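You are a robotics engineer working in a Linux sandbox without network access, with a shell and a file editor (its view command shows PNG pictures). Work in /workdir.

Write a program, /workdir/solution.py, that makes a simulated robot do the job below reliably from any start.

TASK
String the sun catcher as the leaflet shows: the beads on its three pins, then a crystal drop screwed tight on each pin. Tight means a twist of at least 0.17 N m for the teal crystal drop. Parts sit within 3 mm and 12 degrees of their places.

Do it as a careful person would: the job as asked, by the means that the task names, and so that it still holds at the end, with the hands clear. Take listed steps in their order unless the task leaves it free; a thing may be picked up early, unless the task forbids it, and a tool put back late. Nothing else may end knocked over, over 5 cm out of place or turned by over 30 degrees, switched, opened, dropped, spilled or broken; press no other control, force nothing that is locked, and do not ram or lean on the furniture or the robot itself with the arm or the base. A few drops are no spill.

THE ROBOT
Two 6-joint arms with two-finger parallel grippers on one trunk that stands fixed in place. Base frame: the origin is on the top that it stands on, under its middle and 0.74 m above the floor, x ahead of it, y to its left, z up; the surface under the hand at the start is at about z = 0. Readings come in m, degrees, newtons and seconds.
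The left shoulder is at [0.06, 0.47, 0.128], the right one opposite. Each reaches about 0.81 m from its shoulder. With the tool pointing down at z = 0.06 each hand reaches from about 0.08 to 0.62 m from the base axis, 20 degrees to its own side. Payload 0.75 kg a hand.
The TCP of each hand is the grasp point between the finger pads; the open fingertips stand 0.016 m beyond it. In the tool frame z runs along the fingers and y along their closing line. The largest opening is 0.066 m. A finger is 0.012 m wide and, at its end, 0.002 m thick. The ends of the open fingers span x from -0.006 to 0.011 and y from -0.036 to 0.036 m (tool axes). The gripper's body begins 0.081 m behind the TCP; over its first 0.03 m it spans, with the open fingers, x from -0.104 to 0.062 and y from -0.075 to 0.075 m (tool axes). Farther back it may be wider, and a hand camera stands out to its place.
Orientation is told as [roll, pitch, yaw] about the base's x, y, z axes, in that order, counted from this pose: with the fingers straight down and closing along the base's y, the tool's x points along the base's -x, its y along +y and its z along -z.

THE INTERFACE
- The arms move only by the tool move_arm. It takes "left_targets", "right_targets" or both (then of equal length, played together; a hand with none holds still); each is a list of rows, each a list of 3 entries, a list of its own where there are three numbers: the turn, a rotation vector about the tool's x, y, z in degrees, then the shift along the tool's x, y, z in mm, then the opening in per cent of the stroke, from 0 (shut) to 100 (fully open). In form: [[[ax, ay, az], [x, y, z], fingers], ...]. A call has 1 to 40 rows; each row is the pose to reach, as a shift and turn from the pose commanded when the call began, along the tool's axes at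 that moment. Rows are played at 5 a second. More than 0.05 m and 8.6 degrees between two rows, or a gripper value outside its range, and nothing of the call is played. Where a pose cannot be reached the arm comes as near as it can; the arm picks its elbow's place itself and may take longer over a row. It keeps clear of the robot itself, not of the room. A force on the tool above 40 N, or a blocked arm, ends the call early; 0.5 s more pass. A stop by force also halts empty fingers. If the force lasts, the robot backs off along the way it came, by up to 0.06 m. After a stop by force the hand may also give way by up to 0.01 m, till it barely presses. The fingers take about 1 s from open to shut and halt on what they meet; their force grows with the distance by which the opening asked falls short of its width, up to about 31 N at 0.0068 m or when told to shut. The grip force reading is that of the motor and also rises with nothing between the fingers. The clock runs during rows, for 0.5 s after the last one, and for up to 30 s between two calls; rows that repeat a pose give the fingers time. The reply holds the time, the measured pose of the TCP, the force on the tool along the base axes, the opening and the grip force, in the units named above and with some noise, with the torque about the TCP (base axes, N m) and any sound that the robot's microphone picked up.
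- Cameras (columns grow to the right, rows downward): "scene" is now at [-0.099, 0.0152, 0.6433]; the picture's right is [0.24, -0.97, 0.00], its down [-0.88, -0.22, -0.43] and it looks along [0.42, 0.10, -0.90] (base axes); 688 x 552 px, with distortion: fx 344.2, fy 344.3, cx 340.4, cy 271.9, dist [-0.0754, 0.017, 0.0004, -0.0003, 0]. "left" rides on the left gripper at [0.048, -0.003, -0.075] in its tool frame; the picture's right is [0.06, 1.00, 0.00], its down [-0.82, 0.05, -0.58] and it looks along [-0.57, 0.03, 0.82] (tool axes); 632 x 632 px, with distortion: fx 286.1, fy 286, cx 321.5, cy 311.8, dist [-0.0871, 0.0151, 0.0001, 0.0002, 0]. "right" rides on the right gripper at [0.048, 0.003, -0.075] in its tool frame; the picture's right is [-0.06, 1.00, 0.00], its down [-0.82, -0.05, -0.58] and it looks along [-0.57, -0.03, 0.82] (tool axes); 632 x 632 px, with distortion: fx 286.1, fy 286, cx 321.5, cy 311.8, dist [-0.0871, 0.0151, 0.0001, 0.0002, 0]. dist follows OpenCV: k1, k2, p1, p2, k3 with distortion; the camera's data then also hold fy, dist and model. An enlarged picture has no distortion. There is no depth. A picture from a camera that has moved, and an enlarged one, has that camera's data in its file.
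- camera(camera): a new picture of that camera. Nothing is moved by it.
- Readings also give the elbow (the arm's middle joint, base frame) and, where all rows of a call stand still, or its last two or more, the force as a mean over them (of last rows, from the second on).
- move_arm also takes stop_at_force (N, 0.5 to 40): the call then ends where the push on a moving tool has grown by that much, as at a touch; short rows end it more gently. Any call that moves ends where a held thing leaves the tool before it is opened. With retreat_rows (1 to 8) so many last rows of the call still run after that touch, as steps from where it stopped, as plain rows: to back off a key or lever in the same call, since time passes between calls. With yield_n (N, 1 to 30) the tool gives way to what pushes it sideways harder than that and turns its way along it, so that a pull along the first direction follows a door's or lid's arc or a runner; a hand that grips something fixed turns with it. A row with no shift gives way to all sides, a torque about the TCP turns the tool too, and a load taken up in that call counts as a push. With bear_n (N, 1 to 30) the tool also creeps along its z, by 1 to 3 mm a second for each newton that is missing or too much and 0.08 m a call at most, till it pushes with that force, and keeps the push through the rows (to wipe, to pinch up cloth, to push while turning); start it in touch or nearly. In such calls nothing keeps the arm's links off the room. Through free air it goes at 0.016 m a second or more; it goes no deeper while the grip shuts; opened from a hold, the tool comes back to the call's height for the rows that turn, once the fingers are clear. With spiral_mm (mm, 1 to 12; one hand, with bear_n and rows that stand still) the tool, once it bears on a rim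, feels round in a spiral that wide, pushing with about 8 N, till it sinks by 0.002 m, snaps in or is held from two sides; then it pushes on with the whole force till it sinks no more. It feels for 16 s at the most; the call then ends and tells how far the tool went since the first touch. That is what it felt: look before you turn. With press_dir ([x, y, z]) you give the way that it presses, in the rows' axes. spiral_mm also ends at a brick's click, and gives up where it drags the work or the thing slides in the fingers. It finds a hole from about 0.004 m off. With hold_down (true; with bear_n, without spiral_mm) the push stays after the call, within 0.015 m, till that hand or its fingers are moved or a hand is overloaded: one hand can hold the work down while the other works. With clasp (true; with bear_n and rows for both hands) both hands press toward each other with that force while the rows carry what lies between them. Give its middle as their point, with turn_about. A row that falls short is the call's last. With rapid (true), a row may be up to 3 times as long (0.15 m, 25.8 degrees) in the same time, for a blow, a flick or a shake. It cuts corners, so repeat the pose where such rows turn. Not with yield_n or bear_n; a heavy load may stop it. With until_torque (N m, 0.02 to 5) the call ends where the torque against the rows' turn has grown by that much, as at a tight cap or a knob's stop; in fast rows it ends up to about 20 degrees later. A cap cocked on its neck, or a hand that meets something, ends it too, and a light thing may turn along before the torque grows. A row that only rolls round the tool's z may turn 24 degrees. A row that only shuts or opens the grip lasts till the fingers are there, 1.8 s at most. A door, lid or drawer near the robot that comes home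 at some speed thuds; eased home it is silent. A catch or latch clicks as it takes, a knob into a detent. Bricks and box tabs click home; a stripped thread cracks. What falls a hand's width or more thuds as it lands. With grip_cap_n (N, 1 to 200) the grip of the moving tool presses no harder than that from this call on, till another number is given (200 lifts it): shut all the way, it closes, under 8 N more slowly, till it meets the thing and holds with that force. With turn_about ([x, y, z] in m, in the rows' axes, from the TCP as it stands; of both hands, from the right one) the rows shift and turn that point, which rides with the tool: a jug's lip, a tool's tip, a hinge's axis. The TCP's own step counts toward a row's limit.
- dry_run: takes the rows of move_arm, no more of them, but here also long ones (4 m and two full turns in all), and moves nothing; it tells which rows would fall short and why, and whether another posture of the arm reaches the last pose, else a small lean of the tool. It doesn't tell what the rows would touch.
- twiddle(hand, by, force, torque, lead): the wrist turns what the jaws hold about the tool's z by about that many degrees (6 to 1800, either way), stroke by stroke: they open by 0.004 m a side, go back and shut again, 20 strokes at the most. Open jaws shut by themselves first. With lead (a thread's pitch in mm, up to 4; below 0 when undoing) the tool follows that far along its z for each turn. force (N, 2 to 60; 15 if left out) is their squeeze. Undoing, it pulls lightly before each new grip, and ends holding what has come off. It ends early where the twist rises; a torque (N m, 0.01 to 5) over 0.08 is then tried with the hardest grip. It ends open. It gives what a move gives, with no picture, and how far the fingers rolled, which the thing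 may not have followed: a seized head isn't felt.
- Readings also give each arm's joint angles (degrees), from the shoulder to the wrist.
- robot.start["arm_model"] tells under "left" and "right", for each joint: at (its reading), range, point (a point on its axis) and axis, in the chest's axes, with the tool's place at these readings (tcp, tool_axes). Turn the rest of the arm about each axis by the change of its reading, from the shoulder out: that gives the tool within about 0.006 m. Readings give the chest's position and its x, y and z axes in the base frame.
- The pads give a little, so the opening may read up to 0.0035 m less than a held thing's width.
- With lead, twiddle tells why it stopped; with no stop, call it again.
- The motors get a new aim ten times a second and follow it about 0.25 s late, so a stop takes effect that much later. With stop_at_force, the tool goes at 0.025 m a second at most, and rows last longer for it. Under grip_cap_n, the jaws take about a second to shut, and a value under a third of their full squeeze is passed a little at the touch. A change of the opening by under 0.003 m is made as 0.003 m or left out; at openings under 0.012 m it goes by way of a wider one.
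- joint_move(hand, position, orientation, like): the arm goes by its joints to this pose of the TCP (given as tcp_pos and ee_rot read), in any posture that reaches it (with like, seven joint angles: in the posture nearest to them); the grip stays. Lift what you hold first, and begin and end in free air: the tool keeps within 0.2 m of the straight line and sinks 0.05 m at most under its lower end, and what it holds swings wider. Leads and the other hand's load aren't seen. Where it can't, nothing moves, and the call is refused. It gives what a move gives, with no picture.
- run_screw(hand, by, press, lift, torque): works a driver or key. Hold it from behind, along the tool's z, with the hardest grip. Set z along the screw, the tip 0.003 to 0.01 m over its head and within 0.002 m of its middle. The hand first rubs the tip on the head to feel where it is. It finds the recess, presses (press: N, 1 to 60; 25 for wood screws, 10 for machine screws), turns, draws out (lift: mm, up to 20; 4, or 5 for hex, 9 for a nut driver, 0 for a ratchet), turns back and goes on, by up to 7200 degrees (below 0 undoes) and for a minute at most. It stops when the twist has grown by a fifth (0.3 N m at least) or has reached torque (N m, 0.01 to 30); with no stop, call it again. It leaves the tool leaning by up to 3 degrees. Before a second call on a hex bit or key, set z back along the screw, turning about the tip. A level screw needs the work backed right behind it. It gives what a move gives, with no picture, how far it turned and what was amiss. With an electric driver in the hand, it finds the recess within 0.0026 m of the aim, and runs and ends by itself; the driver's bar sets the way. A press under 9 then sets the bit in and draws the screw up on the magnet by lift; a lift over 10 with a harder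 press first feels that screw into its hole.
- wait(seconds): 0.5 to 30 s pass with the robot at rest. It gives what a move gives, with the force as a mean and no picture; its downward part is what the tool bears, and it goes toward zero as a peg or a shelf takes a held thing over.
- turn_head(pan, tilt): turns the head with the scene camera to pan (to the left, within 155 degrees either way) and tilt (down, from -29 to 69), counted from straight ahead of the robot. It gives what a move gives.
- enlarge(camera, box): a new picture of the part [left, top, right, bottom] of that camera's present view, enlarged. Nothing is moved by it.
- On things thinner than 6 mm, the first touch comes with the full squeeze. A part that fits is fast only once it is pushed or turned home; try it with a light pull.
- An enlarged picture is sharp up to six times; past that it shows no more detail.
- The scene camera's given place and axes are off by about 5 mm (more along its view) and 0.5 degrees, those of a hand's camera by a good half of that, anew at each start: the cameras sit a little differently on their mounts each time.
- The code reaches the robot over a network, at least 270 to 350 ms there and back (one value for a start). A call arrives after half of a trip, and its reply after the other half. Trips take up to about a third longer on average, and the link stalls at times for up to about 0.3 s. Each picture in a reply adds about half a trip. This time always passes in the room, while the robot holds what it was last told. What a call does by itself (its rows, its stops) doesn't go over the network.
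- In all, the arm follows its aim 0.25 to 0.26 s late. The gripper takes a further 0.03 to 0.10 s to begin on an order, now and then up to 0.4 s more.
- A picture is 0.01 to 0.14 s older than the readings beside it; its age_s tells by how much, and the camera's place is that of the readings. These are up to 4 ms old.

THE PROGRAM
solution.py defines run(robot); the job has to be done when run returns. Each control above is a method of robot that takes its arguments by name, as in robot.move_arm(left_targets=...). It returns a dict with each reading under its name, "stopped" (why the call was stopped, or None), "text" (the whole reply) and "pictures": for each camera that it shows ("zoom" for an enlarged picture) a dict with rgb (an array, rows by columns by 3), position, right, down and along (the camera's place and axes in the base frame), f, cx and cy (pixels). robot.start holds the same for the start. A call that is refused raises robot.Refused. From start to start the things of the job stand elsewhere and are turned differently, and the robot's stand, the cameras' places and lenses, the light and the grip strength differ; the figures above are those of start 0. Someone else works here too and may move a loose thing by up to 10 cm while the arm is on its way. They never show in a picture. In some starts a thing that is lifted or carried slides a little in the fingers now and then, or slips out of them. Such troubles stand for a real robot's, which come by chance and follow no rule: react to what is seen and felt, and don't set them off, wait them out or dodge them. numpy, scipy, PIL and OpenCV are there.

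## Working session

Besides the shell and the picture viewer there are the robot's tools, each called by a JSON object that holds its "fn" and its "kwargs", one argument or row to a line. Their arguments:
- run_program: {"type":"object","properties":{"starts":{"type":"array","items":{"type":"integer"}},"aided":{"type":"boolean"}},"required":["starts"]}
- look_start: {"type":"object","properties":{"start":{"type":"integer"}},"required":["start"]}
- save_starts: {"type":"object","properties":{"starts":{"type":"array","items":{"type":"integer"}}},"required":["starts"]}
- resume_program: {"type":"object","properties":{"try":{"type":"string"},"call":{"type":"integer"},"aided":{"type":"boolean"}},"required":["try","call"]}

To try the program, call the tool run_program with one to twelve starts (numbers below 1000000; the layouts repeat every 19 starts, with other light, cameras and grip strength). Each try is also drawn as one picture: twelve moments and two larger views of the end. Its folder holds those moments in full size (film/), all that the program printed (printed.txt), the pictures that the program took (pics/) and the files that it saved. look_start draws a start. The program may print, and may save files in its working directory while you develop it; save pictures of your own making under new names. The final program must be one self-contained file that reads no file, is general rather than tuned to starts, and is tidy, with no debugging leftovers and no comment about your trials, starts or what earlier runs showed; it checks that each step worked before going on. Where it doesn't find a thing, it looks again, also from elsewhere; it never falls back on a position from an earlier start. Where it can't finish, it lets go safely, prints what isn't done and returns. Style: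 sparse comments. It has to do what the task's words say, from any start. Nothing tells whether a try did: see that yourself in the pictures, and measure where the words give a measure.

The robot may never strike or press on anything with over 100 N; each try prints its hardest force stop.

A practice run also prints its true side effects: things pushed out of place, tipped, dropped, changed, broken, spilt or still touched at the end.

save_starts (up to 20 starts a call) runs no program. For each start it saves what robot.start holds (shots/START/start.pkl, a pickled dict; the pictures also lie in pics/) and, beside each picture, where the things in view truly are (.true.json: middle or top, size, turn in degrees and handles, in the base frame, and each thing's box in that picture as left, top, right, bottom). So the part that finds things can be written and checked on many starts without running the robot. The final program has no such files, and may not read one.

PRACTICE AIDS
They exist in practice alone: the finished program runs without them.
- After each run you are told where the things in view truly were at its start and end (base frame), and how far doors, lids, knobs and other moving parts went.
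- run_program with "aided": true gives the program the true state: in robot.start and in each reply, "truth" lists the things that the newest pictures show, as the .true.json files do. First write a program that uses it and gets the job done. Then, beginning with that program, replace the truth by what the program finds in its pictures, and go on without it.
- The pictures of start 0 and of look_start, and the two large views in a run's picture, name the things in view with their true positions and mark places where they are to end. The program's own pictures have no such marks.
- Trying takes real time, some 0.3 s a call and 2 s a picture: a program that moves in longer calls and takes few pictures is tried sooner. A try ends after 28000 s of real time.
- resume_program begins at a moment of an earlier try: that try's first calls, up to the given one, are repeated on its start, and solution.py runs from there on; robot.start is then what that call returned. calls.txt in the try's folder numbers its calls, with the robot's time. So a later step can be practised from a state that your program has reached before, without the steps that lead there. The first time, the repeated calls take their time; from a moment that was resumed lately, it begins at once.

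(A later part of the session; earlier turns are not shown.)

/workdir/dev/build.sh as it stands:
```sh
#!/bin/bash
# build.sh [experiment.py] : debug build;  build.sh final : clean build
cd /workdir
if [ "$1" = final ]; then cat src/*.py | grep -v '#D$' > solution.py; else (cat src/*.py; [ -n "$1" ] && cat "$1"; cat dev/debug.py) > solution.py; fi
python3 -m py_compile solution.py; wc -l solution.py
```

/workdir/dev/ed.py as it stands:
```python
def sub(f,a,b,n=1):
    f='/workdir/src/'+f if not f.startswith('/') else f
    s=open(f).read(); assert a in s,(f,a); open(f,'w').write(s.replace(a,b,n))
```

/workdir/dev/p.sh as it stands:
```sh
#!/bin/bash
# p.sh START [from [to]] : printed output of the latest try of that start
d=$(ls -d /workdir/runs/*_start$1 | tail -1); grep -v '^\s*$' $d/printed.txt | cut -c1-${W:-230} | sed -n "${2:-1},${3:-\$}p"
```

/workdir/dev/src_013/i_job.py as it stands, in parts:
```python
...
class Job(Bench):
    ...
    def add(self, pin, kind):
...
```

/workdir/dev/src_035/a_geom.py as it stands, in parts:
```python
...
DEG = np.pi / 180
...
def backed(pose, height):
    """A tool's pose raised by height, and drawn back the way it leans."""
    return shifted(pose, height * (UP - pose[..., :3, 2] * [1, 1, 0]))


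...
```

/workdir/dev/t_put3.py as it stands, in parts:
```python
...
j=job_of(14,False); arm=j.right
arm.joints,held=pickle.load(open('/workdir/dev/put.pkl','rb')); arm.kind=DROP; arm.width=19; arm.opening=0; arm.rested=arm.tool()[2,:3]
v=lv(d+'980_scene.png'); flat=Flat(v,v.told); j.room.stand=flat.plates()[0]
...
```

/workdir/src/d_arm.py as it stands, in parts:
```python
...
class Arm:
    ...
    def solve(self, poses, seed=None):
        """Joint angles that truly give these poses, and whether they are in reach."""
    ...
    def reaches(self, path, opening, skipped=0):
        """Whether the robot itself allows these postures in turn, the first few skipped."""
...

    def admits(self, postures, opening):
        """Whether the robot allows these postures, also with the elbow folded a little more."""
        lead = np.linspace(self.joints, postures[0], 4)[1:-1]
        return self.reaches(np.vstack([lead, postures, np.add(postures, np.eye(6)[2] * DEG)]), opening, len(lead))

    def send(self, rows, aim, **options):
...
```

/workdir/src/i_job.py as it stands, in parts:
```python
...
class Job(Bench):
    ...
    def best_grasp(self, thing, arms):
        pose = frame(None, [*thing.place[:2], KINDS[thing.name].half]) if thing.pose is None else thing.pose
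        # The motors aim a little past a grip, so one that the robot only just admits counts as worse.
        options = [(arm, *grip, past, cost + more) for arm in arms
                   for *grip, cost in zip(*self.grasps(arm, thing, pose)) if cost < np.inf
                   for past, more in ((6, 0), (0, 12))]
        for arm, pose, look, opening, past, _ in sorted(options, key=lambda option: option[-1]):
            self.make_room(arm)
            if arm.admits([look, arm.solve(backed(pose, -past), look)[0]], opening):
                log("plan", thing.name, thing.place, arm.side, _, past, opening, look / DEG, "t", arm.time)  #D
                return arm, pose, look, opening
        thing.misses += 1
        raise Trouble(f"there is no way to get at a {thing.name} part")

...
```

```bash
cd /workdir && dev/p.sh 1913 | grep -B4 -A1 -E '^(STOP|head pan)' | grep -E '^(plan|head pan| short)' | cut -c1-200; python3 - <<'EOF'
import sys; sys.path.insert(0,'/workdir/dev')
from ed import sub
sub('d_arm.py','''    def admits(self, postures, opening):
        """Whether the robot allows these postures, also with the elbow folded a little more."""
        lead = np.linspace(self.joints, postures[0], 4)[1:-1]
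        return self.reaches(np.vstack([lead, postures, np.add(postures, np.eye(6)[2] * DEG)]), opening, len(lead))
''','''    def admits(self, postures, opening, slack):
        """Whether the robot allows these postures, also with the elbow folded more and the shoulder off by slack."""
        lead = np.linspace(self.joints, postures[0], 4)[1:-1]
        folded = np.add(postures, np.eye(6)[2] * DEG)
        around = folded[-1] + slack * np.vstack([np.eye(6)[:2], -np.eye(6)[:2]])
        return self.reaches(np.vstack([lead, postures, folded, around]), opening, len(lead))
''')
sub('i_job.py','''(arm, *grip, past, cost + more)''','''(arm, *grip, slack, cost + more)''')
sub('i_job.py','''for past, more in ((6, 0), (0, 12))]''','''for slack, more in ((DEG, 0), (0, 12))]''')
sub('i_job.py','''opening, past, _ in sorted''','''opening, slack, _ in sorted''')
sub('i_job.py','''arm.admits([look, arm.solve(backed(pose, -past), look)[0]], opening)''','''arm.admits([look, arm.solve(pose, look)[0]], opening, slack)''')
sub('i_job.py','''_, past, opening,''','''_, slack / DEG, opening,''')
EOF
dev/build.sh dev/exp14.py
```

```text
plan teal [ 43.8 -74.4   9.5] left 30.37 6 36.0 [77.7 38.1 73.6 33.6 68.2 83.6] t 137.8
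head pan, tilt: [5.1, 60.0] [ 57.2 -69.4  23.1] [79.2 40.7 75.  34.7 63.8 82.7] [79.6 40.7 74.8 35.8 63.7 82.4]
 short [6.4 2.3 6. ]
1956 solution.py
```

{"fn": "run_program", "kwargs": {
  "starts": [5713,1913,3813,13,1918,5702]
}}

```text
start 5713: the program ran to its end; ended at 422 s after 263 calls; force stops 0; side effects: none; picture: runs/043_start5713/film.png
truly, at the start (base frame, m): gold spacer bead middle [0.493, 0.362, 0.005], turned -50.0 degrees; blue barrel bead middle [0.202, 0.154, 0.01], turned -165.0 degrees; white pearl bead middle [0.076, -0.026, 0.008], turned 14.0 degrees; green faceted bead middle [0.124, -0.061, 0.008], turned 101.0 degrees; gold spacer bead middle [0.19, 0.115, 0.005], turned -1.0 degrees; red round bead middle [0.211, -0.019, 0.009], turned -55.0 degrees; white pearl bead middle [0.135, -0.16, 0.008], turned 65.0 degrees; orange faceted bead middle [0.447, 0.289, 0.01], turned 5.0 degrees; white pearl bead middle [0.411, 0.015, 0.008], turned -7.0 degrees; blue barrel bead middle [0.151, -0.01, 0.01], turned 93.0 degrees; green faceted bead middle [0.109, 0.119, 0.008], turned 134.0 degrees; gold spacer bead middle [0.253, 0.388, 0.005], turned -159.0 degrees; blue barrel bead middle [0.157, -0.115, 0.01], turned 120.0 degrees; white pearl bead middle [0.212, -0.122, 0.008], turned 156.0 degrees; green faceted bead middle [0.242, 0.285, 0.008], turned -45.0 degrees; teal crystal drop middle [0.047, -0.073, 0.01], turned 20.0 degrees
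truly, at the end (base frame, m): gold spacer bead middle [0.493, 0.362, 0.005], turned -50.0 degrees; blue barrel bead middle [0.202, 0.154, 0.01], turned -165.0 degrees; white pearl bead middle [0.133, 0.059, 0.008], turned -1.0 degrees; green faceted bead middle [0.124, -0.061, 0.008], turned 101.0 degrees; gold spacer bead middle [0.19, 0.115, 0.005], turned -1.0 degrees; red round bead middle [0.211, -0.019, 0.009], turned -55.0 degrees; white pearl bead middle [0.135, -0.16, 0.008], turned 65.0 degrees; orange faceted bead middle [0.447, 0.289, 0.01], turned 5.0 degrees; white pearl bead middle [0.411, 0.015, 0.008], turned -7.0 degrees; blue barrel bead middle [0.151, -0.01, 0.01], turned 93.0 degrees; green faceted bead middle [0.109, 0.119, 0.008], turned 134.0 degrees; gold spacer bead middle [0.253, 0.388, 0.005], turned -159.0 degrees; blue barrel bead middle [0.157, -0.115, 0.01], turned 120.0 degrees; white pearl bead middle [0.212, -0.122, 0.008], turned 156.0 degrees; green faceted bead middle [0.242, 0.285, 0.008], turned -45.0 degrees; teal crystal drop middle [0.102, 0.207, 0.019], turned -173.0 degrees

start 1913: the program ran to its end; ended at 543 s after 334 calls; force stops 0; side effects: none; picture: runs/043_start1913/film.png
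truly, at the start (base frame, m): gold spacer bead middle [0.493, 0.362, 0.005], turned -50.0 degrees; blue barrel bead middle [0.202, 0.154, 0.01], turned -165.0 degrees; white pearl bead middle [0.076, -0.026, 0.008], turned 14.0 degrees; green faceted bead middle [0.124, -0.061, 0.008], turned 101.0 degrees; gold spacer bead middle [0.19, 0.115, 0.005], turned -1.0 degrees; red round bead middle [0.211, -0.019, 0.009], turned -55.0 degrees; white pearl bead middle [0.135, -0.16, 0.008], turned 65.0 degrees; orange faceted bead middle [0.447, 0.289, 0.01], turned 5.0 degrees; white pearl bead middle [0.411, 0.015, 0.008], turned -7.0 degrees; blue barrel bead middle [0.151, -0.01, 0.01], turned 93.0 degrees; green faceted bead middle [0.109, 0.119, 0.008], turned 134.0 degrees; gold spacer bead middle [0.252, 0.388, 0.005], turned -159.0 degrees; blue barrel bead middle [0.157, -0.114, 0.01], turned 120.0 degrees; white pearl bead middle [0.213, -0.122, 0.008], turned 156.0 degrees; green faceted bead middle [0.242, 0.285, 0.008], turned -45.0 degrees; teal crystal drop middle [0.047, -0.073, 0.01], turned 20.0 degrees
truly, at the end (base frame, m): gold spacer bead middle [0.493, 0.362, 0.005], turned -50.0 degrees; blue barrel bead middle [0.202, 0.154, 0.01], turned -165.0 degrees; white pearl bead middle [0.103, 0.031, 0.008], turned -1.0 degrees; green faceted bead middle [0.124, -0.061, 0.008], turned 101.0 degrees; gold spacer bead middle [0.19, 0.115, 0.005], turned -1.0 degrees; red round bead middle [0.211, -0.019, 0.009], turned -55.0 degrees; white pearl bead middle [0.135, -0.16, 0.008], turned 65.0 degrees; orange faceted bead middle [0.447, 0.289, 0.01], turned 5.0 degrees; white pearl bead middle [0.411, 0.015, 0.008], turned -7.0 degrees; blue barrel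 bead middle [0.151, -0.01, 0.01], turned 93.0 degrees; green faceted bead middle [0.109, 0.119, 0.008], turned 134.0 degrees; gold spacer bead middle [0.252, 0.388, 0.005], turned -159.0 degrees; blue barrel bead middle [0.157, -0.114, 0.01], turned 120.0 degrees; white pearl bead middle [0.213, -0.122, 0.008], turned 156.0 degrees; green faceted bead middle [0.242, 0.285, 0.008], turned -45.0 degrees; teal crystal drop middle [0.104, 0.213, 0.019], turned -170.0 degrees

start 3813: the program ran to its end; ended at 552 s after 342 calls; force stops 0; side effects: none; picture: runs/043_start3813/film.png
truly, at the start (base frame, m): gold spacer bead middle [0.493, 0.362, 0.005], turned -50.0 degrees; blue barrel bead middle [0.202, 0.154, 0.01], turned -165.0 degrees; white pearl bead middle [0.076, -0.026, 0.008], turned 14.0 degrees; green faceted bead middle [0.124, -0.061, 0.008], turned 101.0 degrees; gold spacer bead middle [0.19, 0.115, 0.005], turned -1.0 degrees; red round bead middle [0.211, -0.019, 0.009], turned -55.0 degrees; white pearl bead middle [0.135, -0.16, 0.008], turned 65.0 degrees; orange faceted bead middle [0.447, 0.289, 0.01], turned 5.0 degrees; white pearl bead middle [0.411, 0.015, 0.008], turned -7.0 degrees; blue barrel bead middle [0.151, -0.01, 0.01], turned 93.0 degrees; green faceted bead middle [0.109, 0.119, 0.008], turned 134.0 degrees; gold spacer bead middle [0.252, 0.388, 0.005], turned -159.0 degrees; blue barrel bead middle [0.157, -0.114, 0.01], turned 120.0 degrees; white pearl bead middle [0.213, -0.122, 0.008], turned 156.0 degrees; green faceted bead middle [0.242, 0.285, 0.008], turned -45.0 degrees; teal crystal drop middle [0.047, -0.073, 0.01], turned 20.0 degrees
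truly, at the end (base frame, m): gold spacer bead middle [0.493, 0.362, 0.005], turned -50.0 degrees; blue barrel bead middle [0.202, 0.154, 0.01], turned -165.0 degrees; white pearl bead middle [0.102, 0.03, 0.008], turned -1.0 degrees; green faceted bead middle [0.124, -0.061, 0.008], turned 101.0 degrees; gold spacer bead middle [0.19, 0.115, 0.005], turned -1.0 degrees; red round bead middle [0.211, -0.019, 0.009], turned -55.0 degrees; white pearl bead middle [0.135, -0.16, 0.008], turned 65.0 degrees; orange faceted bead middle [0.447, 0.289, 0.01], turned 5.0 degrees; white pearl bead middle [0.411, 0.015, 0.008], turned -7.0 degrees; blue barrel bead middle [0.151, -0.01, 0.01], turned 93.0 degrees; green faceted bead middle [0.109, 0.119, 0.008], turned 134.0 degrees; gold spacer bead middle [0.252, 0.388, 0.005], turned -159.0 degrees; blue barrel bead middle [0.157, -0.114, 0.01], turned 120.0 degrees; white pearl bead middle [0.213, -0.122, 0.008], turned 156.0 degrees; green faceted bead middle [0.242, 0.285, 0.008], turned -45.0 degrees; teal crystal drop middle [0.1, 0.21, 0.019], turned -172.0 degrees

start 13: the program ran to its end; ended at 563 s after 347 calls; force stops 0; side effects: none; picture: runs/043_start13/film.png
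truly, at the start (base frame, m): gold spacer bead middle [0.493, 0.362, 0.005], turned -50.0 degrees; blue barrel bead middle [0.202, 0.154, 0.01], turned -165.0 degrees; white pearl bead middle [0.076, -0.026, 0.008], turned 14.0 degrees; green faceted bead middle [0.124, -0.061, 0.008], turned 101.0 degrees; gold spacer bead middle [0.19, 0.115, 0.005], turned -1.0 degrees; red round bead middle [0.211, -0.019, 0.009], turned -55.0 degrees; white pearl bead middle [0.135, -0.16, 0.008], turned 65.0 degrees; orange faceted bead middle [0.447, 0.289, 0.01], turned 5.0 degrees; white pearl bead middle [0.411, 0.015, 0.008], turned -7.0 degrees; blue barrel bead middle [0.151, -0.01, 0.01], turned 93.0 degrees; green faceted bead middle [0.109, 0.119, 0.008], turned 134.0 degrees; gold spacer bead middle [0.252, 0.388, 0.005], turned -159.0 degrees; blue barrel bead middle [0.157, -0.114, 0.01], turned 120.0 degrees; white pearl bead middle [0.213, -0.122, 0.008], turned 156.0 degrees; green faceted bead middle [0.242, 0.285, 0.008], turned -45.0 degrees; teal crystal drop middle [0.047, -0.073, 0.01], turned 20.0 degrees
truly, at the end (base frame, m): gold spacer bead middle [0.493, 0.362, 0.005], turned -50.0 degrees; blue barrel bead middle [0.202, 0.154, 0.01], turned -165.0 degrees; white pearl bead middle [0.102, 0.029, 0.008], turned -1.0 degrees; green faceted bead middle [0.124, -0.061, 0.008], turned 101.0 degrees; gold spacer bead middle [0.19, 0.115, 0.005], turned -1.0 degrees; red round bead middle [0.211, -0.019, 0.009], turned -55.0 degrees; white pearl bead middle [0.135, -0.16, 0.008], turned 65.0 degrees; orange faceted bead middle [0.447, 0.289, 0.01], turned 5.0 degrees; white pearl bead middle [0.411, 0.015, 0.008], turned -7.0 degrees; blue barrel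 bead middle [0.151, -0.01, 0.01], turned 93.0 degrees; green faceted bead middle [0.109, 0.119, 0.008], turned 134.0 degrees; gold spacer bead middle [0.252, 0.388, 0.005], turned -159.0 degrees; blue barrel bead middle [0.157, -0.114, 0.01], turned 120.0 degrees; white pearl bead middle [0.213, -0.122, 0.008], turned 156.0 degrees; green faceted bead middle [0.242, 0.285, 0.008], turned -45.0 degrees; teal crystal drop middle [0.101, 0.209, 0.019], turned -171.0 degrees

start 1918: the program ran to its end; ended at 460 s after 274 calls; force stops 0; side effects: none; picture: runs/043_start1918/film.png
truly, at the start (base frame, m): gold spacer bead middle [0.08, 0.242, 0.005], turned -169.0 degrees; blue barrel bead middle [0.296, 0.302, 0.01], turned 51.0 degrees; white pearl bead middle [0.269, -0.131, 0.008], turned -91.0 degrees; green faceted bead middle [0.237, 0.295, 0.008], turned -61.0 degrees; gold spacer bead middle [0.152, -0.159, 0.005], turned -39.0 degrees; red round bead middle [0.397, 0.427, 0.009], turned 106.0 degrees; white pearl bead middle [0.388, -0.082, 0.008], turned 164.0 degrees; orange faceted bead middle [0.311, 0.382, 0.01], turned -144.0 degrees; white pearl bead middle [0.281, -0.015, 0.008], turned 127.0 degrees; blue barrel bead middle [0.38, 0.207, 0.01], turned -95.0 degrees; green faceted bead middle [0.163, 0.25, 0.008], turned 113.0 degrees; gold spacer bead middle [0.161, 0.344, 0.005], turned -93.0 degrees; blue barrel bead middle [0.167, 0.151, 0.01], turned -32.0 degrees; white pearl bead middle [0.107, 0.156, 0.008], turned 100.0 degrees; green faceted bead middle [0.077, 0.326, 0.008], turned -88.0 degrees; teal crystal drop middle [0.425, -0.029, 0.01], turned 38.0 degrees
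truly, at the end (base frame, m): gold spacer bead middle [0.08, 0.242, 0.005], turned -169.0 degrees; blue barrel bead middle [0.296, 0.302, 0.01], turned 51.0 degrees; white pearl bead middle [0.269, -0.131, 0.008], turned -91.0 degrees; green faceted bead middle [0.237, 0.295, 0.008], turned -61.0 degrees; gold spacer bead middle [0.152, -0.159, 0.005], turned -39.0 degrees; red round bead middle [0.397, 0.427, 0.009], turned 106.0 degrees; white pearl bead middle [0.388, -0.082, 0.008], turned 164.0 degrees; orange faceted bead middle [0.311, 0.382, 0.01], turned -144.0 degrees; white pearl bead middle [0.281, -0.015, 0.008], turned 127.0 degrees; blue barrel bead middle [0.38, 0.207, 0.01], turned -95.0 degrees; green faceted bead middle [0.163, 0.25, 0.008], turned 113.0 degrees; gold spacer bead middle [0.184, 0.304, 0.005], turned -123.0 degrees; blue barrel bead middle [0.167, 0.151, 0.01], turned -32.0 degrees; white pearl bead middle [0.107, 0.156, 0.008], turned 100.0 degrees; green faceted bead middle [0.127, 0.062, 0.008], turned -88.0 degrees; teal crystal drop middle [0.159, -0.03, 0.019], turned -84.0 degrees

start 5702: the program ran to its end; ended at 488 s after 285 calls; force stops 0; side effects: none; picture: runs/043_start5702/film.png
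truly, at the start (base frame, m): gold spacer bead middle [0.368, 0.019, 0.005], turned 146.0 degrees; blue barrel bead middle [0.379, 0.137, 0.01], turned 92.0 degrees; white pearl bead middle [0.313, -0.199, 0.008], turned 27.0 degrees; green faceted bead middle [0.244, 0.406, 0.008], turned 53.0 degrees; gold spacer bead middle [0.081, 0.046, 0.005], turned 98.0 degrees; red round bead middle [0.233, 0.218, 0.009], turned -17.0 degrees; white pearl bead middle [0.416, -0.212, 0.008], turned -82.0 degrees; orange faceted bead middle [0.297, -0.079, 0.01], turned -47.0 degrees; white pearl bead middle [0.554, -0.198, 0.008], turned 111.0 degrees; blue barrel bead middle [0.194, -0.181, 0.01], turned -36.0 degrees; green faceted bead middle [0.117, 0.134, 0.008], turned -122.0 degrees; gold spacer bead middle [0.204, 0.051, 0.005], turned -170.0 degrees; blue barrel bead middle [0.206, 0.002, 0.01], turned 94.0 degrees; white pearl bead middle [0.366, 0.1, 0.008], turned 35.0 degrees; green faceted bead middle [0.151, 0.059, 0.008], turned -126.0 degrees; teal crystal drop middle [0.229, -0.121, 0.01], turned -68.0 degrees
truly, at the end (base frame, m): gold spacer bead middle [0.368, 0.019, 0.005], turned 146.0 degrees; blue barrel bead middle [0.379, 0.137, 0.01], turned 92.0 degrees; white pearl bead middle [0.313, -0.199, 0.008], turned 27.0 degrees; green faceted bead middle [0.244, 0.406, 0.008], turned 53.0 degrees; gold spacer bead middle [0.103, 0.206, 0.005], turned 98.0 degrees; red round bead middle [0.233, 0.218, 0.009], turned -17.0 degrees; white pearl bead middle [0.416, -0.212, 0.008], turned -82.0 degrees; orange faceted bead middle [0.297, -0.079, 0.01], turned -47.0 degrees; white pearl bead middle [0.554, -0.198, 0.008], turned 111.0 degrees;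 blue barrel bead middle [0.194, -0.181, 0.01], turned -36.0 degrees; green faceted bead middle [0.117, 0.134, 0.008], turned -122.0 degrees; gold spacer bead middle [0.204, 0.051, 0.005], turned -170.0 degrees; blue barrel bead middle [0.206, 0.002, 0.01], turned 94.0 degrees; white pearl bead middle [0.366, 0.1, 0.008], turned 35.0 degrees; green faceted bead middle [0.151, 0.059, 0.008], turned -126.0 degrees; teal crystal drop middle [0.134, -0.031, 0.019], turned -22.0 degrees
```

```bash
cd /workdir && for s in 5713 1913 3813 13 1918 5702; do echo == $s; dev/p.sh $s | grep -E '^(RES|Trouble|Traceback| short)' | cut -c1-100 | uniq -c; done; for s in 1913 5713; do dev/p.sh $s | grep -E '^(plan teal|TARGET teal)' | head -7 | cut -c1-130; done
```

```text
== 5713
      1 RES white 78,-24 True True 49s
      1 RES teal 45,-72 True True 176s
      1 RES teal 282,204 True True 114s
== 1913
      1 RES white 77,-28 True True 49s
      1 RES teal 44,-75 True True 181s
      1 RES teal 281,199 True True 112s
      1 RES teal 370,67 True True 115s
== 3813
      1 RES white 78,-25 True True 40s
      1 RES teal 45,-73 True True 185s
      1 RES teal 281,204 True True 123s
      1 RES teal 370,73 True True 114s
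== 13
      1 RES white 79,-25 True True 44s
      1 RES teal 47,-73 True True 197s
      1 RES teal 282,204 True True 121s
      1 RES teal 371,73 True True 113s
== 1918
      1 RES green 84,328 True True 31s
      1 RES gold 166,343 True True 30s
      1 RES teal 431,-34 True True 136s
      1 RES teal 433,129 True True 106s
      1 RES teal 440,528 True True 71s
== 5702
      1 Trouble: a teal part is not where it was seen.
      1 RES gold 79,49 True True 36s
      1 RES teal 229,-117 True True 128s
      1 RES teal 112,357 True True 108s
      1 RES teal 293,275 True True 130s
TARGET teal [ 43.5 -75.3   8. ]
plan teal [ 40.9 -77.2   8. ] left 15.32 1.0 36.0 [88.9 50.2 43.2  5.7 91.5 59. ] t 130.4
plan teal [ 43.9 -75.2   8.9] left 42.84 0.0 36.0 [  74.3   39.4   75.5   44.5   69.9 -104.7] t 150.7
plan teal [ 44.7 -74.8   9.3] left 44.19 1.0 36.0 [  74.6   48.9   57.5   40.2   85.7 -108.6] t 175.2
plan teal [ 44.6 -75.    9.3] left 44.12 1.0 36.0 [  74.6   49.    57.3   40.1   85.9 -108.6] t 200.5
plan teal [ 98.5 208.1  11.4] left 17.73 1.0 36.0 [113.4   9.8 126.  -37.6  74.6 -36.2] t 241.7
plan teal [ 94.3 208.   10.6] left 17.03 1.0 36.0 [114.   10.2 125.6 -37.2  74.9 -35.8] t 248.3
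TARGET teal [ 44.7 -72.1   8. ]
plan teal [ 43.4 -78.    8. ] left 15.06 1.0 36.0 [  83.1   54.9   37.6   19.2   96.3 -110.9] t 128.7
plan teal [ 45.7 -73.2  11.2] left 41.76 0.0 36.0 [  72.9   40.    76.4   48.4   71.  -108.2] t 148.4
plan teal [ 45.6 -73.2  10.7] left 41.59 0.0 36.0 [  74.3   39.2   75.9   44.4   69.7 -104.9] t 171.3
plan teal [ 45.6 -73.1  10.6] left 41.84 0.0 36.0 [  72.9   40.    76.6   48.5   70.7 -108.2] t 194.0
plan teal [130.1 207.3  11.4] left 17.71 1.0 36.0 [102.8  14.7 117.9 -33.2  79.6 -32.9] t 232.6
plan teal [129.8 210.9  10.5] left 17.07 1.0 36.0 [103.   14.2 118.8 -33.1  79.3 -32.5] t 239.0
```

```bash
cd /workdir && dev/build.sh final && cp solution.py dev/final_044.py && cp -r src dev/src_044 && awk 'length>120' solution.py | wc -l; grep -nE '\b(log|show|trace)\(' solution.py | grep -v 'np\.log' | head; python3 -m pyflakes solution.py 2>/dev/null | head
```

```text
1857 solution.py
0
```

{"fn": "run_program", "kwargs": {
  "starts": [7614,7613,7618,7607,7602,7609,7600,7604,7611,7616]
}}

```text
start 7614: the program ran to its end; ended at 1934 s after 1211 calls; force stops 0; side effects: none; picture: runs/044_start7614/film.png
truly, at the start (base frame, m): gold spacer bead middle [0.211, 0.308, 0.005], turned 23.0 degrees; blue barrel bead middle [0.242, 0.204, 0.01], turned 86.0 degrees; white pearl bead middle [0.211, -0.141, 0.008], turned -144.0 degrees; green faceted bead middle [0.282, 0.308, 0.008], turned 75.0 degrees; gold spacer bead middle [0.194, -0.229, 0.005], turned -21.0 degrees; red round bead middle [0.443, 0.287, 0.009], turned -111.0 degrees; white pearl bead middle [0.287, -0.125, 0.008], turned 89.0 degrees; orange faceted bead middle [0.194, 0.071, 0.01], turned -66.0 degrees; white pearl bead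 middle [0.402, -0.194, 0.008], turned -141.0 degrees; blue barrel bead middle [0.272, -0.199, 0.01], turned -77.0 degrees; green faceted bead middle [0.404, 0.06, 0.008], turned 137.0 degrees; gold spacer bead middle [0.365, 0.386, 0.005], turned 115.0 degrees; blue barrel bead middle [0.359, 0.015, 0.01], turned 104.0 degrees; white pearl bead middle [0.258, -0.279, 0.008], turned -171.0 degrees; green faceted bead middle [0.133, 0.086, 0.008], turned -54.0 degrees; teal crystal drop middle [0.384, -0.122, 0.01], turned 76.0 degrees
truly, at the end (base frame, m): gold spacer bead middle [0.283, 0.06, 0.051], turned -23.0 degrees; blue barrel bead middle [0.284, 0.061, 0.132], turned 49.0 degrees; white pearl bead middle [0.284, 0.06, 0.114], turned -136.0 degrees; green faceted bead middle [0.284, 0.06, 0.149], turned 36.0 degrees; gold spacer bead middle [0.279, 0.006, 0.051], turned 19.0 degrees; red round bead middle [0.283, 0.061, 0.064], turned 130.0 degrees; white pearl bead middle [0.284, 0.06, 0.08], turned 108.0 degrees; orange faceted bead middle [0.283, 0.061, 0.097], turned -76.0 degrees; white pearl bead middle [0.287, 0.115, 0.083], turned 22.0 degrees; blue barrel bead middle [0.28, 0.005, 0.066], turned 11.0 degrees; green faceted bead middle [0.281, 0.006, 0.098], turned -141.0 degrees; gold spacer bead middle [0.287, 0.115, 0.051], turned 178.0 degrees; blue barrel bead middle [0.288, 0.116, 0.066], turned 143.0 degrees; white pearl bead middle [0.28, 0.006, 0.083], turned -101.0 degrees; green faceted bead middle [0.287, 0.115, 0.098], turned -47.0 degrees; teal crystal drop middle [0.284, 0.06, 0.175], turned 94.0 degrees
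Trouble: a red part is not where it was seen.
Trouble: a red part is not where it was seen.
Trouble: the white part is not made out in the hand.
The left drop took a twist of 0.28 N m.
The right drop took a twist of 0.27 N m.
The middle drop took a twist of 0.32 N m.
The sun catcher is strung and its drops are tight.

start 7613: the program ran to its end; ended at 1692 s after 1068 calls; force stops 0; side effects: none; picture: runs/044_start7613/film.png
truly, at the start (base frame, m): gold spacer bead middle [0.493, 0.362, 0.005], turned -50.0 degrees; blue barrel bead middle [0.202, 0.154, 0.01], turned -165.0 degrees; white pearl bead middle [0.076, -0.026, 0.008], turned 14.0 degrees; green faceted bead middle [0.124, -0.061, 0.008], turned 101.0 degrees; gold spacer bead middle [0.19, 0.115, 0.005], turned -1.0 degrees; red round bead middle [0.211, -0.019, 0.009], turned -55.0 degrees; white pearl bead middle [0.135, -0.16, 0.008], turned 65.0 degrees; orange faceted bead middle [0.447, 0.289, 0.01], turned 5.0 degrees; white pearl bead middle [0.411, 0.015, 0.008], turned -7.0 degrees; blue barrel bead middle [0.151, -0.01, 0.01], turned 93.0 degrees; green faceted bead middle [0.109, 0.119, 0.008], turned 134.0 degrees; gold spacer bead middle [0.252, 0.388, 0.005], turned -159.0 degrees; blue barrel bead middle [0.157, -0.114, 0.01], turned 120.0 degrees; white pearl bead middle [0.213, -0.122, 0.008], turned 156.0 degrees; green faceted bead middle [0.242, 0.285, 0.008], turned -45.0 degrees; teal crystal drop middle [0.047, -0.073, 0.01], turned 20.0 degrees
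truly, at the end (base frame, m): gold spacer bead middle [0.285, 0.004, 0.051], turned 150.0 degrees; blue barrel bead middle [0.285, 0.06, 0.132], turned -152.0 degrees; white pearl bead middle [0.285, 0.059, 0.08], turned 159.0 degrees; green faceted bead middle [0.286, 0.005, 0.098], turned 55.0 degrees; gold spacer bead middle [0.286, 0.06, 0.051], turned 27.0 degrees; red round bead middle [0.286, 0.059, 0.064], turned -89.0 degrees; white pearl bead middle [0.285, 0.004, 0.083], turned 123.0 degrees; orange faceted bead middle [0.285, 0.06, 0.097], turned 38.0 degrees; white pearl bead middle [0.285, 0.06, 0.114], turned 22.0 degrees; blue barrel bead middle [0.285, 0.115, 0.066], turned 119.0 degrees; green faceted bead middle [0.286, 0.114, 0.098], turned 161.0 degrees; gold spacer bead middle [0.286, 0.115, 0.051], turned -87.0 degrees; blue barrel bead middle [0.286, 0.004, 0.066], turned 178.0 degrees; white pearl bead middle [0.285, 0.115, 0.083], turned 141.0 degrees; green faceted bead middle [0.285, 0.06, 0.149], turned -64.0 degrees; teal crystal drop middle [0.285, 0.06, 0.175], turned -70.0 degrees
Trouble: a gold part is not where it was seen.
The left drop took a twist of 0.29 N m.
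The right drop took a twist of 0.27 N m.
The middle drop took a twist of 0.27 N m.
The sun catcher is strung and its drops are tight.

start 7618: the program ran to its end; ended at 1452 s after 922 calls; force stops 0; side effects: none; picture: runs/044_start7618/film.png
truly, at the start (base frame, m): gold spacer bead middle [0.08, 0.242, 0.005], turned -169.0 degrees; blue barrel bead middle [0.296, 0.302, 0.01], turned 51.0 degrees; white pearl bead middle [0.269, -0.132, 0.008], turned -92.0 degrees; green faceted bead middle [0.237, 0.294, 0.008], turned -61.0 degrees; gold spacer bead middle [0.151, -0.159, 0.005], turned -39.0 degrees; red round bead middle [0.397, 0.427, 0.009], turned 106.0 degrees; white pearl bead middle [0.388, -0.082, 0.008], turned 164.0 degrees; orange faceted bead middle [0.311, 0.382, 0.01], turned -144.0 degrees; white pearl bead middle [0.281, -0.015, 0.008], turned 127.0 degrees; blue barrel bead middle [0.381, 0.207, 0.01], turned -95.0 degrees; green faceted bead middle [0.163, 0.25, 0.008], turned 113.0 degrees; gold spacer bead middle [0.161, 0.344, 0.005], turned -93.0 degrees; blue barrel bead middle [0.167, 0.151, 0.01], turned -32.0 degrees; white pearl bead middle [0.107, 0.156, 0.008], turned 100.0 degrees; green faceted bead middle [0.077, 0.326, 0.008], turned -88.0 degrees; teal crystal drop middle [0.425, -0.029, 0.01], turned 38.0 degrees
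truly, at the end (base frame, m): gold spacer bead middle [0.287, 0.215, 0.051], turned -19.0 degrees; blue barrel bead middle [0.287, 0.16, 0.132], turned 35.0 degrees; white pearl bead middle [0.286, 0.106, 0.083], turned -21.0 degrees; green faceted bead middle [0.286, 0.215, 0.098], turned 10.0 degrees; gold spacer bead middle [0.285, 0.105, 0.051], turned -5.0 degrees; red round bead middle [0.285, 0.16, 0.064], turned 66.0 degrees; white pearl bead middle [0.286, 0.216, 0.083], turned -152.0 degrees; orange faceted bead middle [0.286, 0.16, 0.097], turned -171.0 degrees; white pearl bead middle [0.287, 0.16, 0.114], turned 134.0 degrees; blue barrel bead middle [0.286, 0.106, 0.066], turned 175.0 degrees; green faceted bead middle [0.286, 0.16, 0.149], turned 128.0 degrees; gold spacer bead middle [0.287, 0.16, 0.051], turned -113.0 degrees; blue barrel bead middle [0.287, 0.215, 0.066], turned 1.0 degrees; white pearl bead middle [0.287, 0.16, 0.08], turned 132.0 degrees; green faceted bead middle [0.286, 0.105, 0.098], turned -75.0 degrees; teal crystal drop middle [0.286, 0.16, 0.175], turned -107.0 degrees
Trouble: a white part is not where it was seen.
The left drop took a twist of 0.30 N m.
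The right drop took a twist of 0.27 N m.
The middle drop took a twist of 0.26 N m.
The sun catcher is strung and its drops are tight.

start 7607: the program ran to its end; ended at 1679 s after 1045 calls; force stops 0; side effects: none; picture: runs/044_start7607/film.png
truly, at the start (base frame, m): gold spacer bead middle [0.411, 0.092, 0.005], turned 0.0 degrees; blue barrel bead middle [0.344, 0.276, 0.01], turned 114.0 degrees; white pearl bead middle [0.08, -0.208, 0.008], turned 122.0 degrees; green faceted bead middle [0.382, 0.01, 0.008], turned -32.0 degrees; gold spacer bead middle [0.093, -0.049, 0.005], turned -89.0 degrees; red round bead middle [0.174, 0.082, 0.009], turned -125.0 degrees; white pearl bead middle [0.405, -0.03, 0.008], turned -177.0 degrees; orange faceted bead middle [0.344, 0.324, 0.01], turned 105.0 degrees; white pearl bead middle [0.297, -0.236, 0.008], turned 99.0 degrees; blue barrel bead middle [0.219, 0.026, 0.01], turned -4.0 degrees; green faceted bead middle [0.269, 0.315, 0.008], turned -119.0 degrees; gold spacer bead middle [0.303, 0.198, 0.005], turned -35.0 degrees; blue barrel bead middle [0.382, 0.152, 0.01], turned -156.0 degrees; white pearl bead middle [0.135, 0.101, 0.008], turned 86.0 degrees; green faceted bead middle [0.216, 0.164, 0.008], turned -108.0 degrees; teal crystal drop middle [0.313, -0.135, 0.01], turned -23.0 degrees
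truly, at the end (base frame, m): gold spacer bead middle [0.285, 0.115, 0.051], turned 114.0 degrees; blue barrel bead middle [0.285, 0.06, 0.132], turned 82.0 degrees; white pearl bead middle [0.284, 0.114, 0.083], turned -162.0 degrees; green faceted bead middle [0.285, 0.004, 0.098], turned -50.0 degrees; gold spacer bead middle [0.284, 0.005, 0.051], turned -155.0 degrees; red round bead middle [0.285, 0.059, 0.064], turned -125.0 degrees; white pearl bead middle [0.285, 0.06, 0.114], turned 179.0 degrees; orange faceted bead middle [0.284, 0.061, 0.097], turned 88.0 degrees; white pearl bead middle [0.284, 0.006, 0.083], turned 175.0 degrees; blue barrel bead middle [0.285, 0.006, 0.066], turned 89.0 degrees; green faceted bead middle [0.285, 0.115, 0.098], turned -134.0 degrees; gold spacer bead middle [0.285, 0.061, 0.051], turned -46.0 degrees; blue barrel bead middle [0.284, 0.115, 0.066], turned -177.0 degrees; white pearl bead middle [0.285, 0.059, 0.08], turned 103.0 degrees; green faceted bead middle [0.285, 0.059, 0.149], turned -82.0 degrees; teal crystal drop middle [0.284, 0.06, 0.175], turned 66.0 degrees
The left drop took a twist of 0.28 N m.
The right drop took a twist of 0.27 N m.
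The middle drop took a twist of 0.29 N m.
The sun catcher is strung and its drops are tight.

start 7602: the program ran to its end; ended at 1709 s after 1091 calls; force stops 0; side effects: none; picture: runs/044_start7602/film.png
truly, at the start (base frame, m): gold spacer bead middle [0.368, 0.019, 0.005], turned 146.0 degrees; blue barrel bead middle [0.379, 0.137, 0.01], turned 92.0 degrees; white pearl bead middle [0.313, -0.199, 0.008], turned 27.0 degrees; green faceted bead middle [0.244, 0.406, 0.008], turned 53.0 degrees; gold spacer bead middle [0.081, 0.046, 0.005], turned 98.0 degrees; red round bead middle [0.233, 0.218, 0.009], turned -17.0 degrees; white pearl bead middle [0.416, -0.212, 0.008], turned -82.0 degrees; orange faceted bead middle [0.297, -0.079, 0.01], turned -47.0 degrees; white pearl bead middle [0.554, -0.198, 0.008], turned 111.0 degrees; blue barrel bead middle [0.194, -0.181, 0.01], turned -36.0 degrees; green faceted bead middle [0.117, 0.134, 0.008], turned -122.0 degrees; gold spacer bead middle [0.204, 0.051, 0.005], turned -170.0 degrees; blue barrel bead middle [0.206, 0.002, 0.01], turned 94.0 degrees; white pearl bead middle [0.366, 0.1, 0.008], turned 35.0 degrees; green faceted bead middle [0.151, 0.059, 0.008], turned -126.0 degrees; teal crystal drop middle [0.229, -0.121, 0.01], turned -68.0 degrees
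truly, at the end (base frame, m): gold spacer bead middle [0.286, 0.008, 0.051], turned 54.0 degrees; blue barrel bead middle [0.293, 0.062, 0.132], turned 67.0 degrees; white pearl bead middle [0.292, 0.062, 0.114], turned 91.0 degrees; green faceted bead middle [0.299, 0.117, 0.098], turned 120.0 degrees; gold spacer bead middle [0.298, 0.117, 0.051], turned 169.0 degrees; red round bead middle [0.292, 0.062, 0.064], turned -73.0 degrees; white pearl bead middle [0.298, 0.117, 0.083], turned 86.0 degrees; orange faceted bead middle [0.292, 0.062, 0.097], turned -61.0 degrees; white pearl bead middle [0.286, 0.007, 0.083], turned 163.0 degrees; blue barrel bead middle [0.286, 0.007, 0.066], turned 24.0 degrees; green faceted bead middle [0.292, 0.062, 0.149], turned -119.0 degrees; gold spacer bead middle [0.292, 0.062, 0.051], turned -118.0 degrees; blue barrel bead middle [0.298, 0.117, 0.066], turned -166.0 degrees; white pearl bead middle [0.293, 0.062, 0.08], turned -77.0 degrees; green faceted bead middle [0.286, 0.007, 0.098], turned -120.0 degrees; teal crystal drop middle [0.292, 0.062, 0.175], turned -103.0 degrees
The left drop took a twist of 0.30 N m.
The right drop took a twist of 0.31 N m.
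The middle drop took a twist of 0.27 N m.
The sun catcher is strung and its drops are tight.

start 7609: the program ran to its end; ended at 1625 s after 1052 calls; force stops 0; side effects: none; picture: runs/044_start7609/film.png
truly, at the start (base frame, m): gold spacer bead middle [0.221, 0.192, 0.005], turned -73.0 degrees; blue barrel bead middle [0.143, 0.279, 0.01], turned -174.0 degrees; white pearl bead middle [0.294, -0.163, 0.008], turned -169.0 degrees; green faceted bead middle [0.286, 0.3, 0.008], turned -21.0 degrees; gold spacer bead middle [0.391, 0.092, 0.005], turned -127.0 degrees; red round bead middle [0.449, 0.15, 0.009], turned -130.0 degrees; white pearl bead middle [0.384, -0.049, 0.008], turned -70.0 degrees; orange faceted bead middle [0.208, 0.127, 0.01], turned 71.0 degrees; white pearl bead middle [0.402, -0.15, 0.008], turned 113.0 degrees; blue barrel bead middle [0.153, 0.081, 0.01], turned -165.0 degrees; green faceted bead middle [0.185, 0.021, 0.008], turned 178.0 degrees; gold spacer bead middle [0.153, 0.22, 0.005], turned 12.0 degrees; blue barrel bead middle [0.384, 0.138, 0.01], turned -36.0 degrees; white pearl bead middle [0.153, -0.135, 0.008], turned 173.0 degrees; green faceted bead middle [0.391, 0.005, 0.008], turned 42.0 degrees; teal crystal drop middle [0.481, -0.174, 0.01], turned 154.0 degrees
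truly, at the end (base frame, m): gold spacer bead middle [0.288, 0.115, 0.051], turned 85.0 degrees; blue barrel bead middle [0.285, 0.06, 0.132], turned 180.0 degrees; white pearl bead middle [0.287, 0.115, 0.083], turned -100.0 degrees; green faceted bead middle [0.285, 0.061, 0.149], turned -54.0 degrees; gold spacer bead middle [0.284, 0.006, 0.051], turned 97.0 degrees; red round bead middle [0.286, 0.06, 0.064], turned -54.0 degrees; white pearl bead middle [0.286, 0.06, 0.08], turned -54.0 degrees; orange faceted bead middle [0.285, 0.061, 0.097], turned 119.0 degrees; white pearl bead middle [0.284, 0.006, 0.083], turned 153.0 degrees; blue barrel bead middle [0.287, 0.115, 0.066], turned -159.0 degrees; green faceted bead middle [0.287, 0.115, 0.098], turned -81.0 degrees; gold spacer bead middle [0.286, 0.06, 0.051], turned 17.0 degrees; blue barrel bead middle [0.285, 0.005, 0.066], turned -46.0 degrees; white pearl bead middle [0.285, 0.061, 0.114], turned -175.0 degrees; green faceted bead middle [0.285, 0.005, 0.098], turned 23.0 degrees; teal crystal drop middle [0.285, 0.06, 0.175], turned -55.0 degrees
Trouble: a orange part is not where it was seen.
The left drop took a twist of 0.27 N m.
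The right drop took a twist of 0.28 N m.
The middle drop took a twist of 0.27 N m.
The sun catcher is strung and its drops are tight.

start 7600: the program ran to its end; ended at 1510 s after 962 calls; force stops 0; side effects: none; picture: runs/044_start7600/film.png
truly, at the start (base frame, m): gold spacer bead middle [0.302, 0.445, 0.005], turned -139.0 degrees; blue barrel bead middle [0.121, 0.211, 0.01], turned 71.0 degrees; white pearl bead middle [0.14, 0.015, 0.008], turned -172.0 degrees; green faceted bead middle [0.061, 0.219, 0.008], turned -92.0 degrees; gold spacer bead middle [0.229, -0.118, 0.005], turned -164.0 degrees; red round bead middle [0.358, 0.392, 0.009], turned -119.0 degrees; white pearl bead middle [0.184, -0.099, 0.008], turned 139.0 degrees; orange faceted bead middle [0.322, 0.046, 0.01], turned 98.0 degrees; white pearl bead middle [0.391, -0.06, 0.008], turned 50.0 degrees; blue barrel bead middle [0.078, -0.138, 0.01], turned 10.0 degrees; green faceted bead middle [0.38, 0.101, 0.008], turned 133.0 degrees; gold spacer bead middle [0.212, 0.255, 0.005], turned 146.0 degrees; blue barrel bead middle [0.14, -0.127, 0.01], turned -51.0 degrees; white pearl bead middle [0.165, 0.117, 0.008], turned -111.0 degrees; green faceted bead middle [0.121, 0.074, 0.008], turned 47.0 degrees; teal crystal drop middle [0.373, 0.168, 0.01], turned -130.0 degrees
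truly, at the end (base frame, m): gold spacer bead middle [0.238, 0.165, 0.051], turned -88.0 degrees; blue barrel bead middle [0.238, 0.11, 0.132], turned 81.0 degrees; white pearl bead middle [0.238, 0.11, 0.114], turned -159.0 degrees; green faceted bead middle [0.238, 0.11, 0.149], turned -68.0 degrees; gold spacer bead middle [0.236, 0.055, 0.051], turned 66.0 degrees; red round bead middle [0.237, 0.111, 0.064], turned -177.0 degrees; white pearl bead middle [0.238, 0.166, 0.083], turned 135.0 degrees; orange faceted bead middle [0.238, 0.111, 0.097], turned 108.0 degrees; white pearl bead middle [0.235, 0.055, 0.083], turned 63.0 degrees; blue barrel bead middle [0.235, 0.055, 0.066], turned 47.0 degrees; green faceted bead middle [0.236, 0.055, 0.098], turned 28.0 degrees; gold spacer bead middle [0.237, 0.11, 0.051], turned 131.0 degrees; blue barrel bead middle [0.238, 0.165, 0.066], turned -33.0 degrees; white pearl bead middle [0.237, 0.111, 0.08], turned -22.0 degrees; green faceted bead middle [0.239, 0.166, 0.098], turned 60.0 degrees; teal crystal drop middle [0.236, 0.055, 0.124], turned -15.0 degrees
The left drop took a twist of 0.31 N m.
The right drop took a twist of 0.27 N m.
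The middle drop took a twist of 0.27 N m.
The sun catcher is strung and its drops are tight.

start 7604: the program ran to its end; ended at 1858 s after 1160 calls; force stops 0; side effects: none; picture: runs/044_start7604/film.png
truly, at the start (base frame, m): gold spacer bead middle [0.378, 0.396, 0.005], turned 117.0 degrees; blue barrel bead middle [0.203, 0.086, 0.01], turned 85.0 degrees; white pearl bead middle [0.362, 0.057, 0.008], turned -15.0 degrees; green faceted bead middle [0.314, 0.264, 0.008], turned -108.0 degrees; gold spacer bead middle [0.497, -0.218, 0.005], turned -131.0 degrees; red round bead middle [0.061, 0.268, 0.009], turned 157.0 degrees; white pearl bead middle [0.442, -0.257, 0.008], turned -33.0 degrees; orange faceted bead middle [0.241, 0.173, 0.01], turned 131.0 degrees; white pearl bead middle [0.131, -0.027, 0.008], turned -99.0 degrees; blue barrel bead middle [0.323, -0.237, 0.01], turned 173.0 degrees; green faceted bead middle [0.272, 0.306, 0.008], turned 0.0 degrees; gold spacer bead middle [0.412, 0.244, 0.005], turned 147.0 degrees; blue barrel bead middle [0.357, -0.147, 0.01], turned 3.0 degrees; white pearl bead middle [0.247, -0.259, 0.008], turned -172.0 degrees; green faceted bead middle [0.194, 0.129, 0.008], turned -103.0 degrees; teal crystal drop middle [0.294, -0.073, 0.01], turned -174.0 degrees
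truly, at the end (base frame, m): gold spacer bead middle [0.285, 0.116, 0.051], turned -154.0 degrees; blue barrel bead middle [0.285, 0.06, 0.132], turned -172.0 degrees; white pearl bead middle [0.285, 0.061, 0.08], turned -17.0 degrees; green faceted bead middle [0.286, 0.006, 0.098], turned -140.0 degrees; gold spacer bead middle [0.286, 0.007, 0.051], turned -70.0 degrees; red round bead middle [0.286, 0.062, 0.064], turned -165.0 degrees; white pearl bead middle [0.286, 0.006, 0.083], turned 37.0 degrees; orange faceted bead middle [0.285, 0.06, 0.097], turned 167.0 degrees; white pearl bead middle [0.285, 0.062, 0.114], turned -86.0 degrees; blue barrel bead middle [0.285, 0.006, 0.066], turned -140.0 degrees; green faceted bead middle [0.285, 0.061, 0.149], turned -31.0 degrees; gold spacer bead middle [0.285, 0.062, 0.051], turned 67.0 degrees; blue barrel bead middle [0.285, 0.116, 0.066], turned 150.0 degrees; white pearl bead middle [0.285, 0.117, 0.083], turned 25.0 degrees; green faceted bead middle [0.285, 0.116, 0.098], turned -88.0 degrees; teal crystal drop middle [0.285, 0.061, 0.175], turned 168.0 degrees
The left drop took a twist of 0.29 N m.
The right drop took a twist of 0.27 N m.
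The middle drop took a twist of 0.29 N m.
The sun catcher is strung and its drops are tight.

start 7611: the program ran to its end; ended at 1803 s after 1169 calls; force stops 0; side effects: none; picture: runs/044_start7611/film.png
truly, at the start (base frame, m): gold spacer bead middle [0.072, 0.017, 0.005], turned -161.0 degrees; blue barrel bead middle [0.362, 0.139, 0.01], turned -100.0 degrees; white pearl bead middle [0.255, -0.288, 0.008], turned -127.0 degrees; green faceted bead middle [0.203, 0.203, 0.008], turned 77.0 degrees; gold spacer bead middle [0.192, -0.208, 0.005], turned 113.0 degrees; red round bead middle [0.155, 0.109, 0.009], turned 66.0 degrees; white pearl bead middle [0.325, 0.081, 0.008], turned 147.0 degrees; orange faceted bead middle [0.376, 0.297, 0.01], turned -69.0 degrees; white pearl bead middle [0.27, -0.13, 0.008], turned -68.0 degrees; blue barrel bead middle [0.378, -0.015, 0.01], turned 3.0 degrees; green faceted bead middle [0.165, 0.161, 0.008], turned -10.0 degrees; gold spacer bead middle [0.278, 0.259, 0.005], turned -143.0 degrees; blue barrel bead middle [0.334, -0.298, 0.01], turned 108.0 degrees; white pearl bead middle [0.17, -0.252, 0.008], turned 126.0 degrees; green faceted bead middle [0.146, 0.005, 0.008], turned 107.0 degrees; teal crystal drop middle [0.221, -0.119, 0.01], turned 60.0 degrees
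truly, at the end (base frame, m): gold spacer bead middle [0.229, 0.004, 0.051], turned 19.0 degrees; blue barrel bead middle [0.232, 0.061, 0.132], turned -121.0 degrees; white pearl bead middle [0.23, 0.005, 0.083], turned -52.0 degrees; green faceted bead middle [0.232, 0.06, 0.149], turned 57.0 degrees; gold spacer bead middle [0.235, 0.116, 0.051], turned -86.0 degrees; red round bead middle [0.231, 0.06, 0.064], turned 131.0 degrees; white pearl bead middle [0.232, 0.06, 0.08], turned 146.0 degrees; orange faceted bead middle [0.232, 0.06, 0.097], turned -122.0 degrees; white pearl bead middle [0.232, 0.061, 0.114], turned -90.0 degrees; blue barrel bead middle [0.234, 0.116, 0.066], turned 4.0 degrees; green faceted bead middle [0.235, 0.115, 0.098], turned 30.0 degrees; gold spacer bead middle [0.232, 0.06, 0.051], turned -164.0 degrees; blue barrel bead middle [0.229, 0.006, 0.066], turned -149.0 degrees; white pearl bead middle [0.234, 0.115, 0.083], turned -75.0 degrees; green faceted bead middle [0.229, 0.005, 0.098], turned 84.0 degrees; teal crystal drop middle [0.232, 0.06, 0.175], turned -42.0 degrees
The left drop took a twist of 0.29 N m.
The right drop took a twist of 0.27 N m.
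The middle drop took a twist of 0.31 N m.
The sun catcher is strung and its drops are tight.

start 7616: the program ran to its end; ended at 1693 s after 1050 calls; force stops 0; side effects: none; picture: runs/044_start7616/film.png
truly, at the start (base frame, m): gold spacer bead middle [0.494, 0.315, 0.005], turned -99.0 degrees; blue barrel bead middle [0.129, 0.366, 0.01], turned -119.0 degrees; white pearl bead middle [0.239, -0.193, 0.008], turned 17.0 degrees; green faceted bead middle [0.285, 0.225, 0.008], turned -8.0 degrees; gold spacer bead middle [0.11, -0.01, 0.005], turned 5.0 degrees; red round bead middle [0.255, 0.397, 0.009], turned 16.0 degrees; white pearl bead middle [0.04, -0.159, 0.008], turned 119.0 degrees; orange faceted bead middle [0.156, 0.266, 0.01], turned -109.0 degrees; white pearl bead middle [0.282, 0.184, 0.008], turned -35.0 degrees; blue barrel bead middle [0.33, 0.094, 0.01], turned -92.0 degrees; green faceted bead middle [0.095, 0.061, 0.008], turned -22.0 degrees; gold spacer bead middle [0.37, 0.371, 0.005], turned 106.0 degrees; blue barrel bead middle [0.123, 0.132, 0.01], turned 26.0 degrees; white pearl bead middle [0.345, -0.074, 0.008], turned 90.0 degrees; green faceted bead middle [0.266, 0.295, 0.008], turned -10.0 degrees; teal crystal drop middle [0.278, -0.239, 0.01], turned 42.0 degrees
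truly, at the end (base frame, m): gold spacer bead middle [0.232, 0.004, 0.051], turned 88.0 degrees; blue barrel bead middle [0.235, 0.06, 0.132], turned 161.0 degrees; white pearl bead middle [0.233, 0.005, 0.083], turned -22.0 degrees; green faceted bead middle [0.237, 0.114, 0.098], turned 62.0 degrees; gold spacer bead middle [0.237, 0.116, 0.051], turned 89.0 degrees; red round bead middle [0.234, 0.061, 0.064], turned -24.0 degrees; white pearl bead middle [0.237, 0.115, 0.083], turned -156.0 degrees; orange faceted bead middle [0.235, 0.061, 0.097], turned -132.0 degrees; white pearl bead middle [0.235, 0.061, 0.08], turned -14.0 degrees; blue barrel bead middle [0.232, 0.005, 0.066], turned -142.0 degrees; green faceted bead middle [0.233, 0.005, 0.098], turned 18.0 degrees; gold spacer bead middle [0.235, 0.061, 0.051], turned 65.0 degrees; blue barrel bead middle [0.237, 0.115, 0.066], turned 57.0 degrees; white pearl bead middle [0.235, 0.06, 0.114], turned 83.0 degrees; green faceted bead middle [0.235, 0.06, 0.149], turned -47.0 degrees; teal crystal drop middle [0.235, 0.06, 0.175], turned 3.0 degrees
The left drop took a twist of 0.31 N m.
The right drop took a twist of 0.27 N m.
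The middle drop took a twist of 0.27 N m.
The sun catcher is strung and its drops are tight.
```

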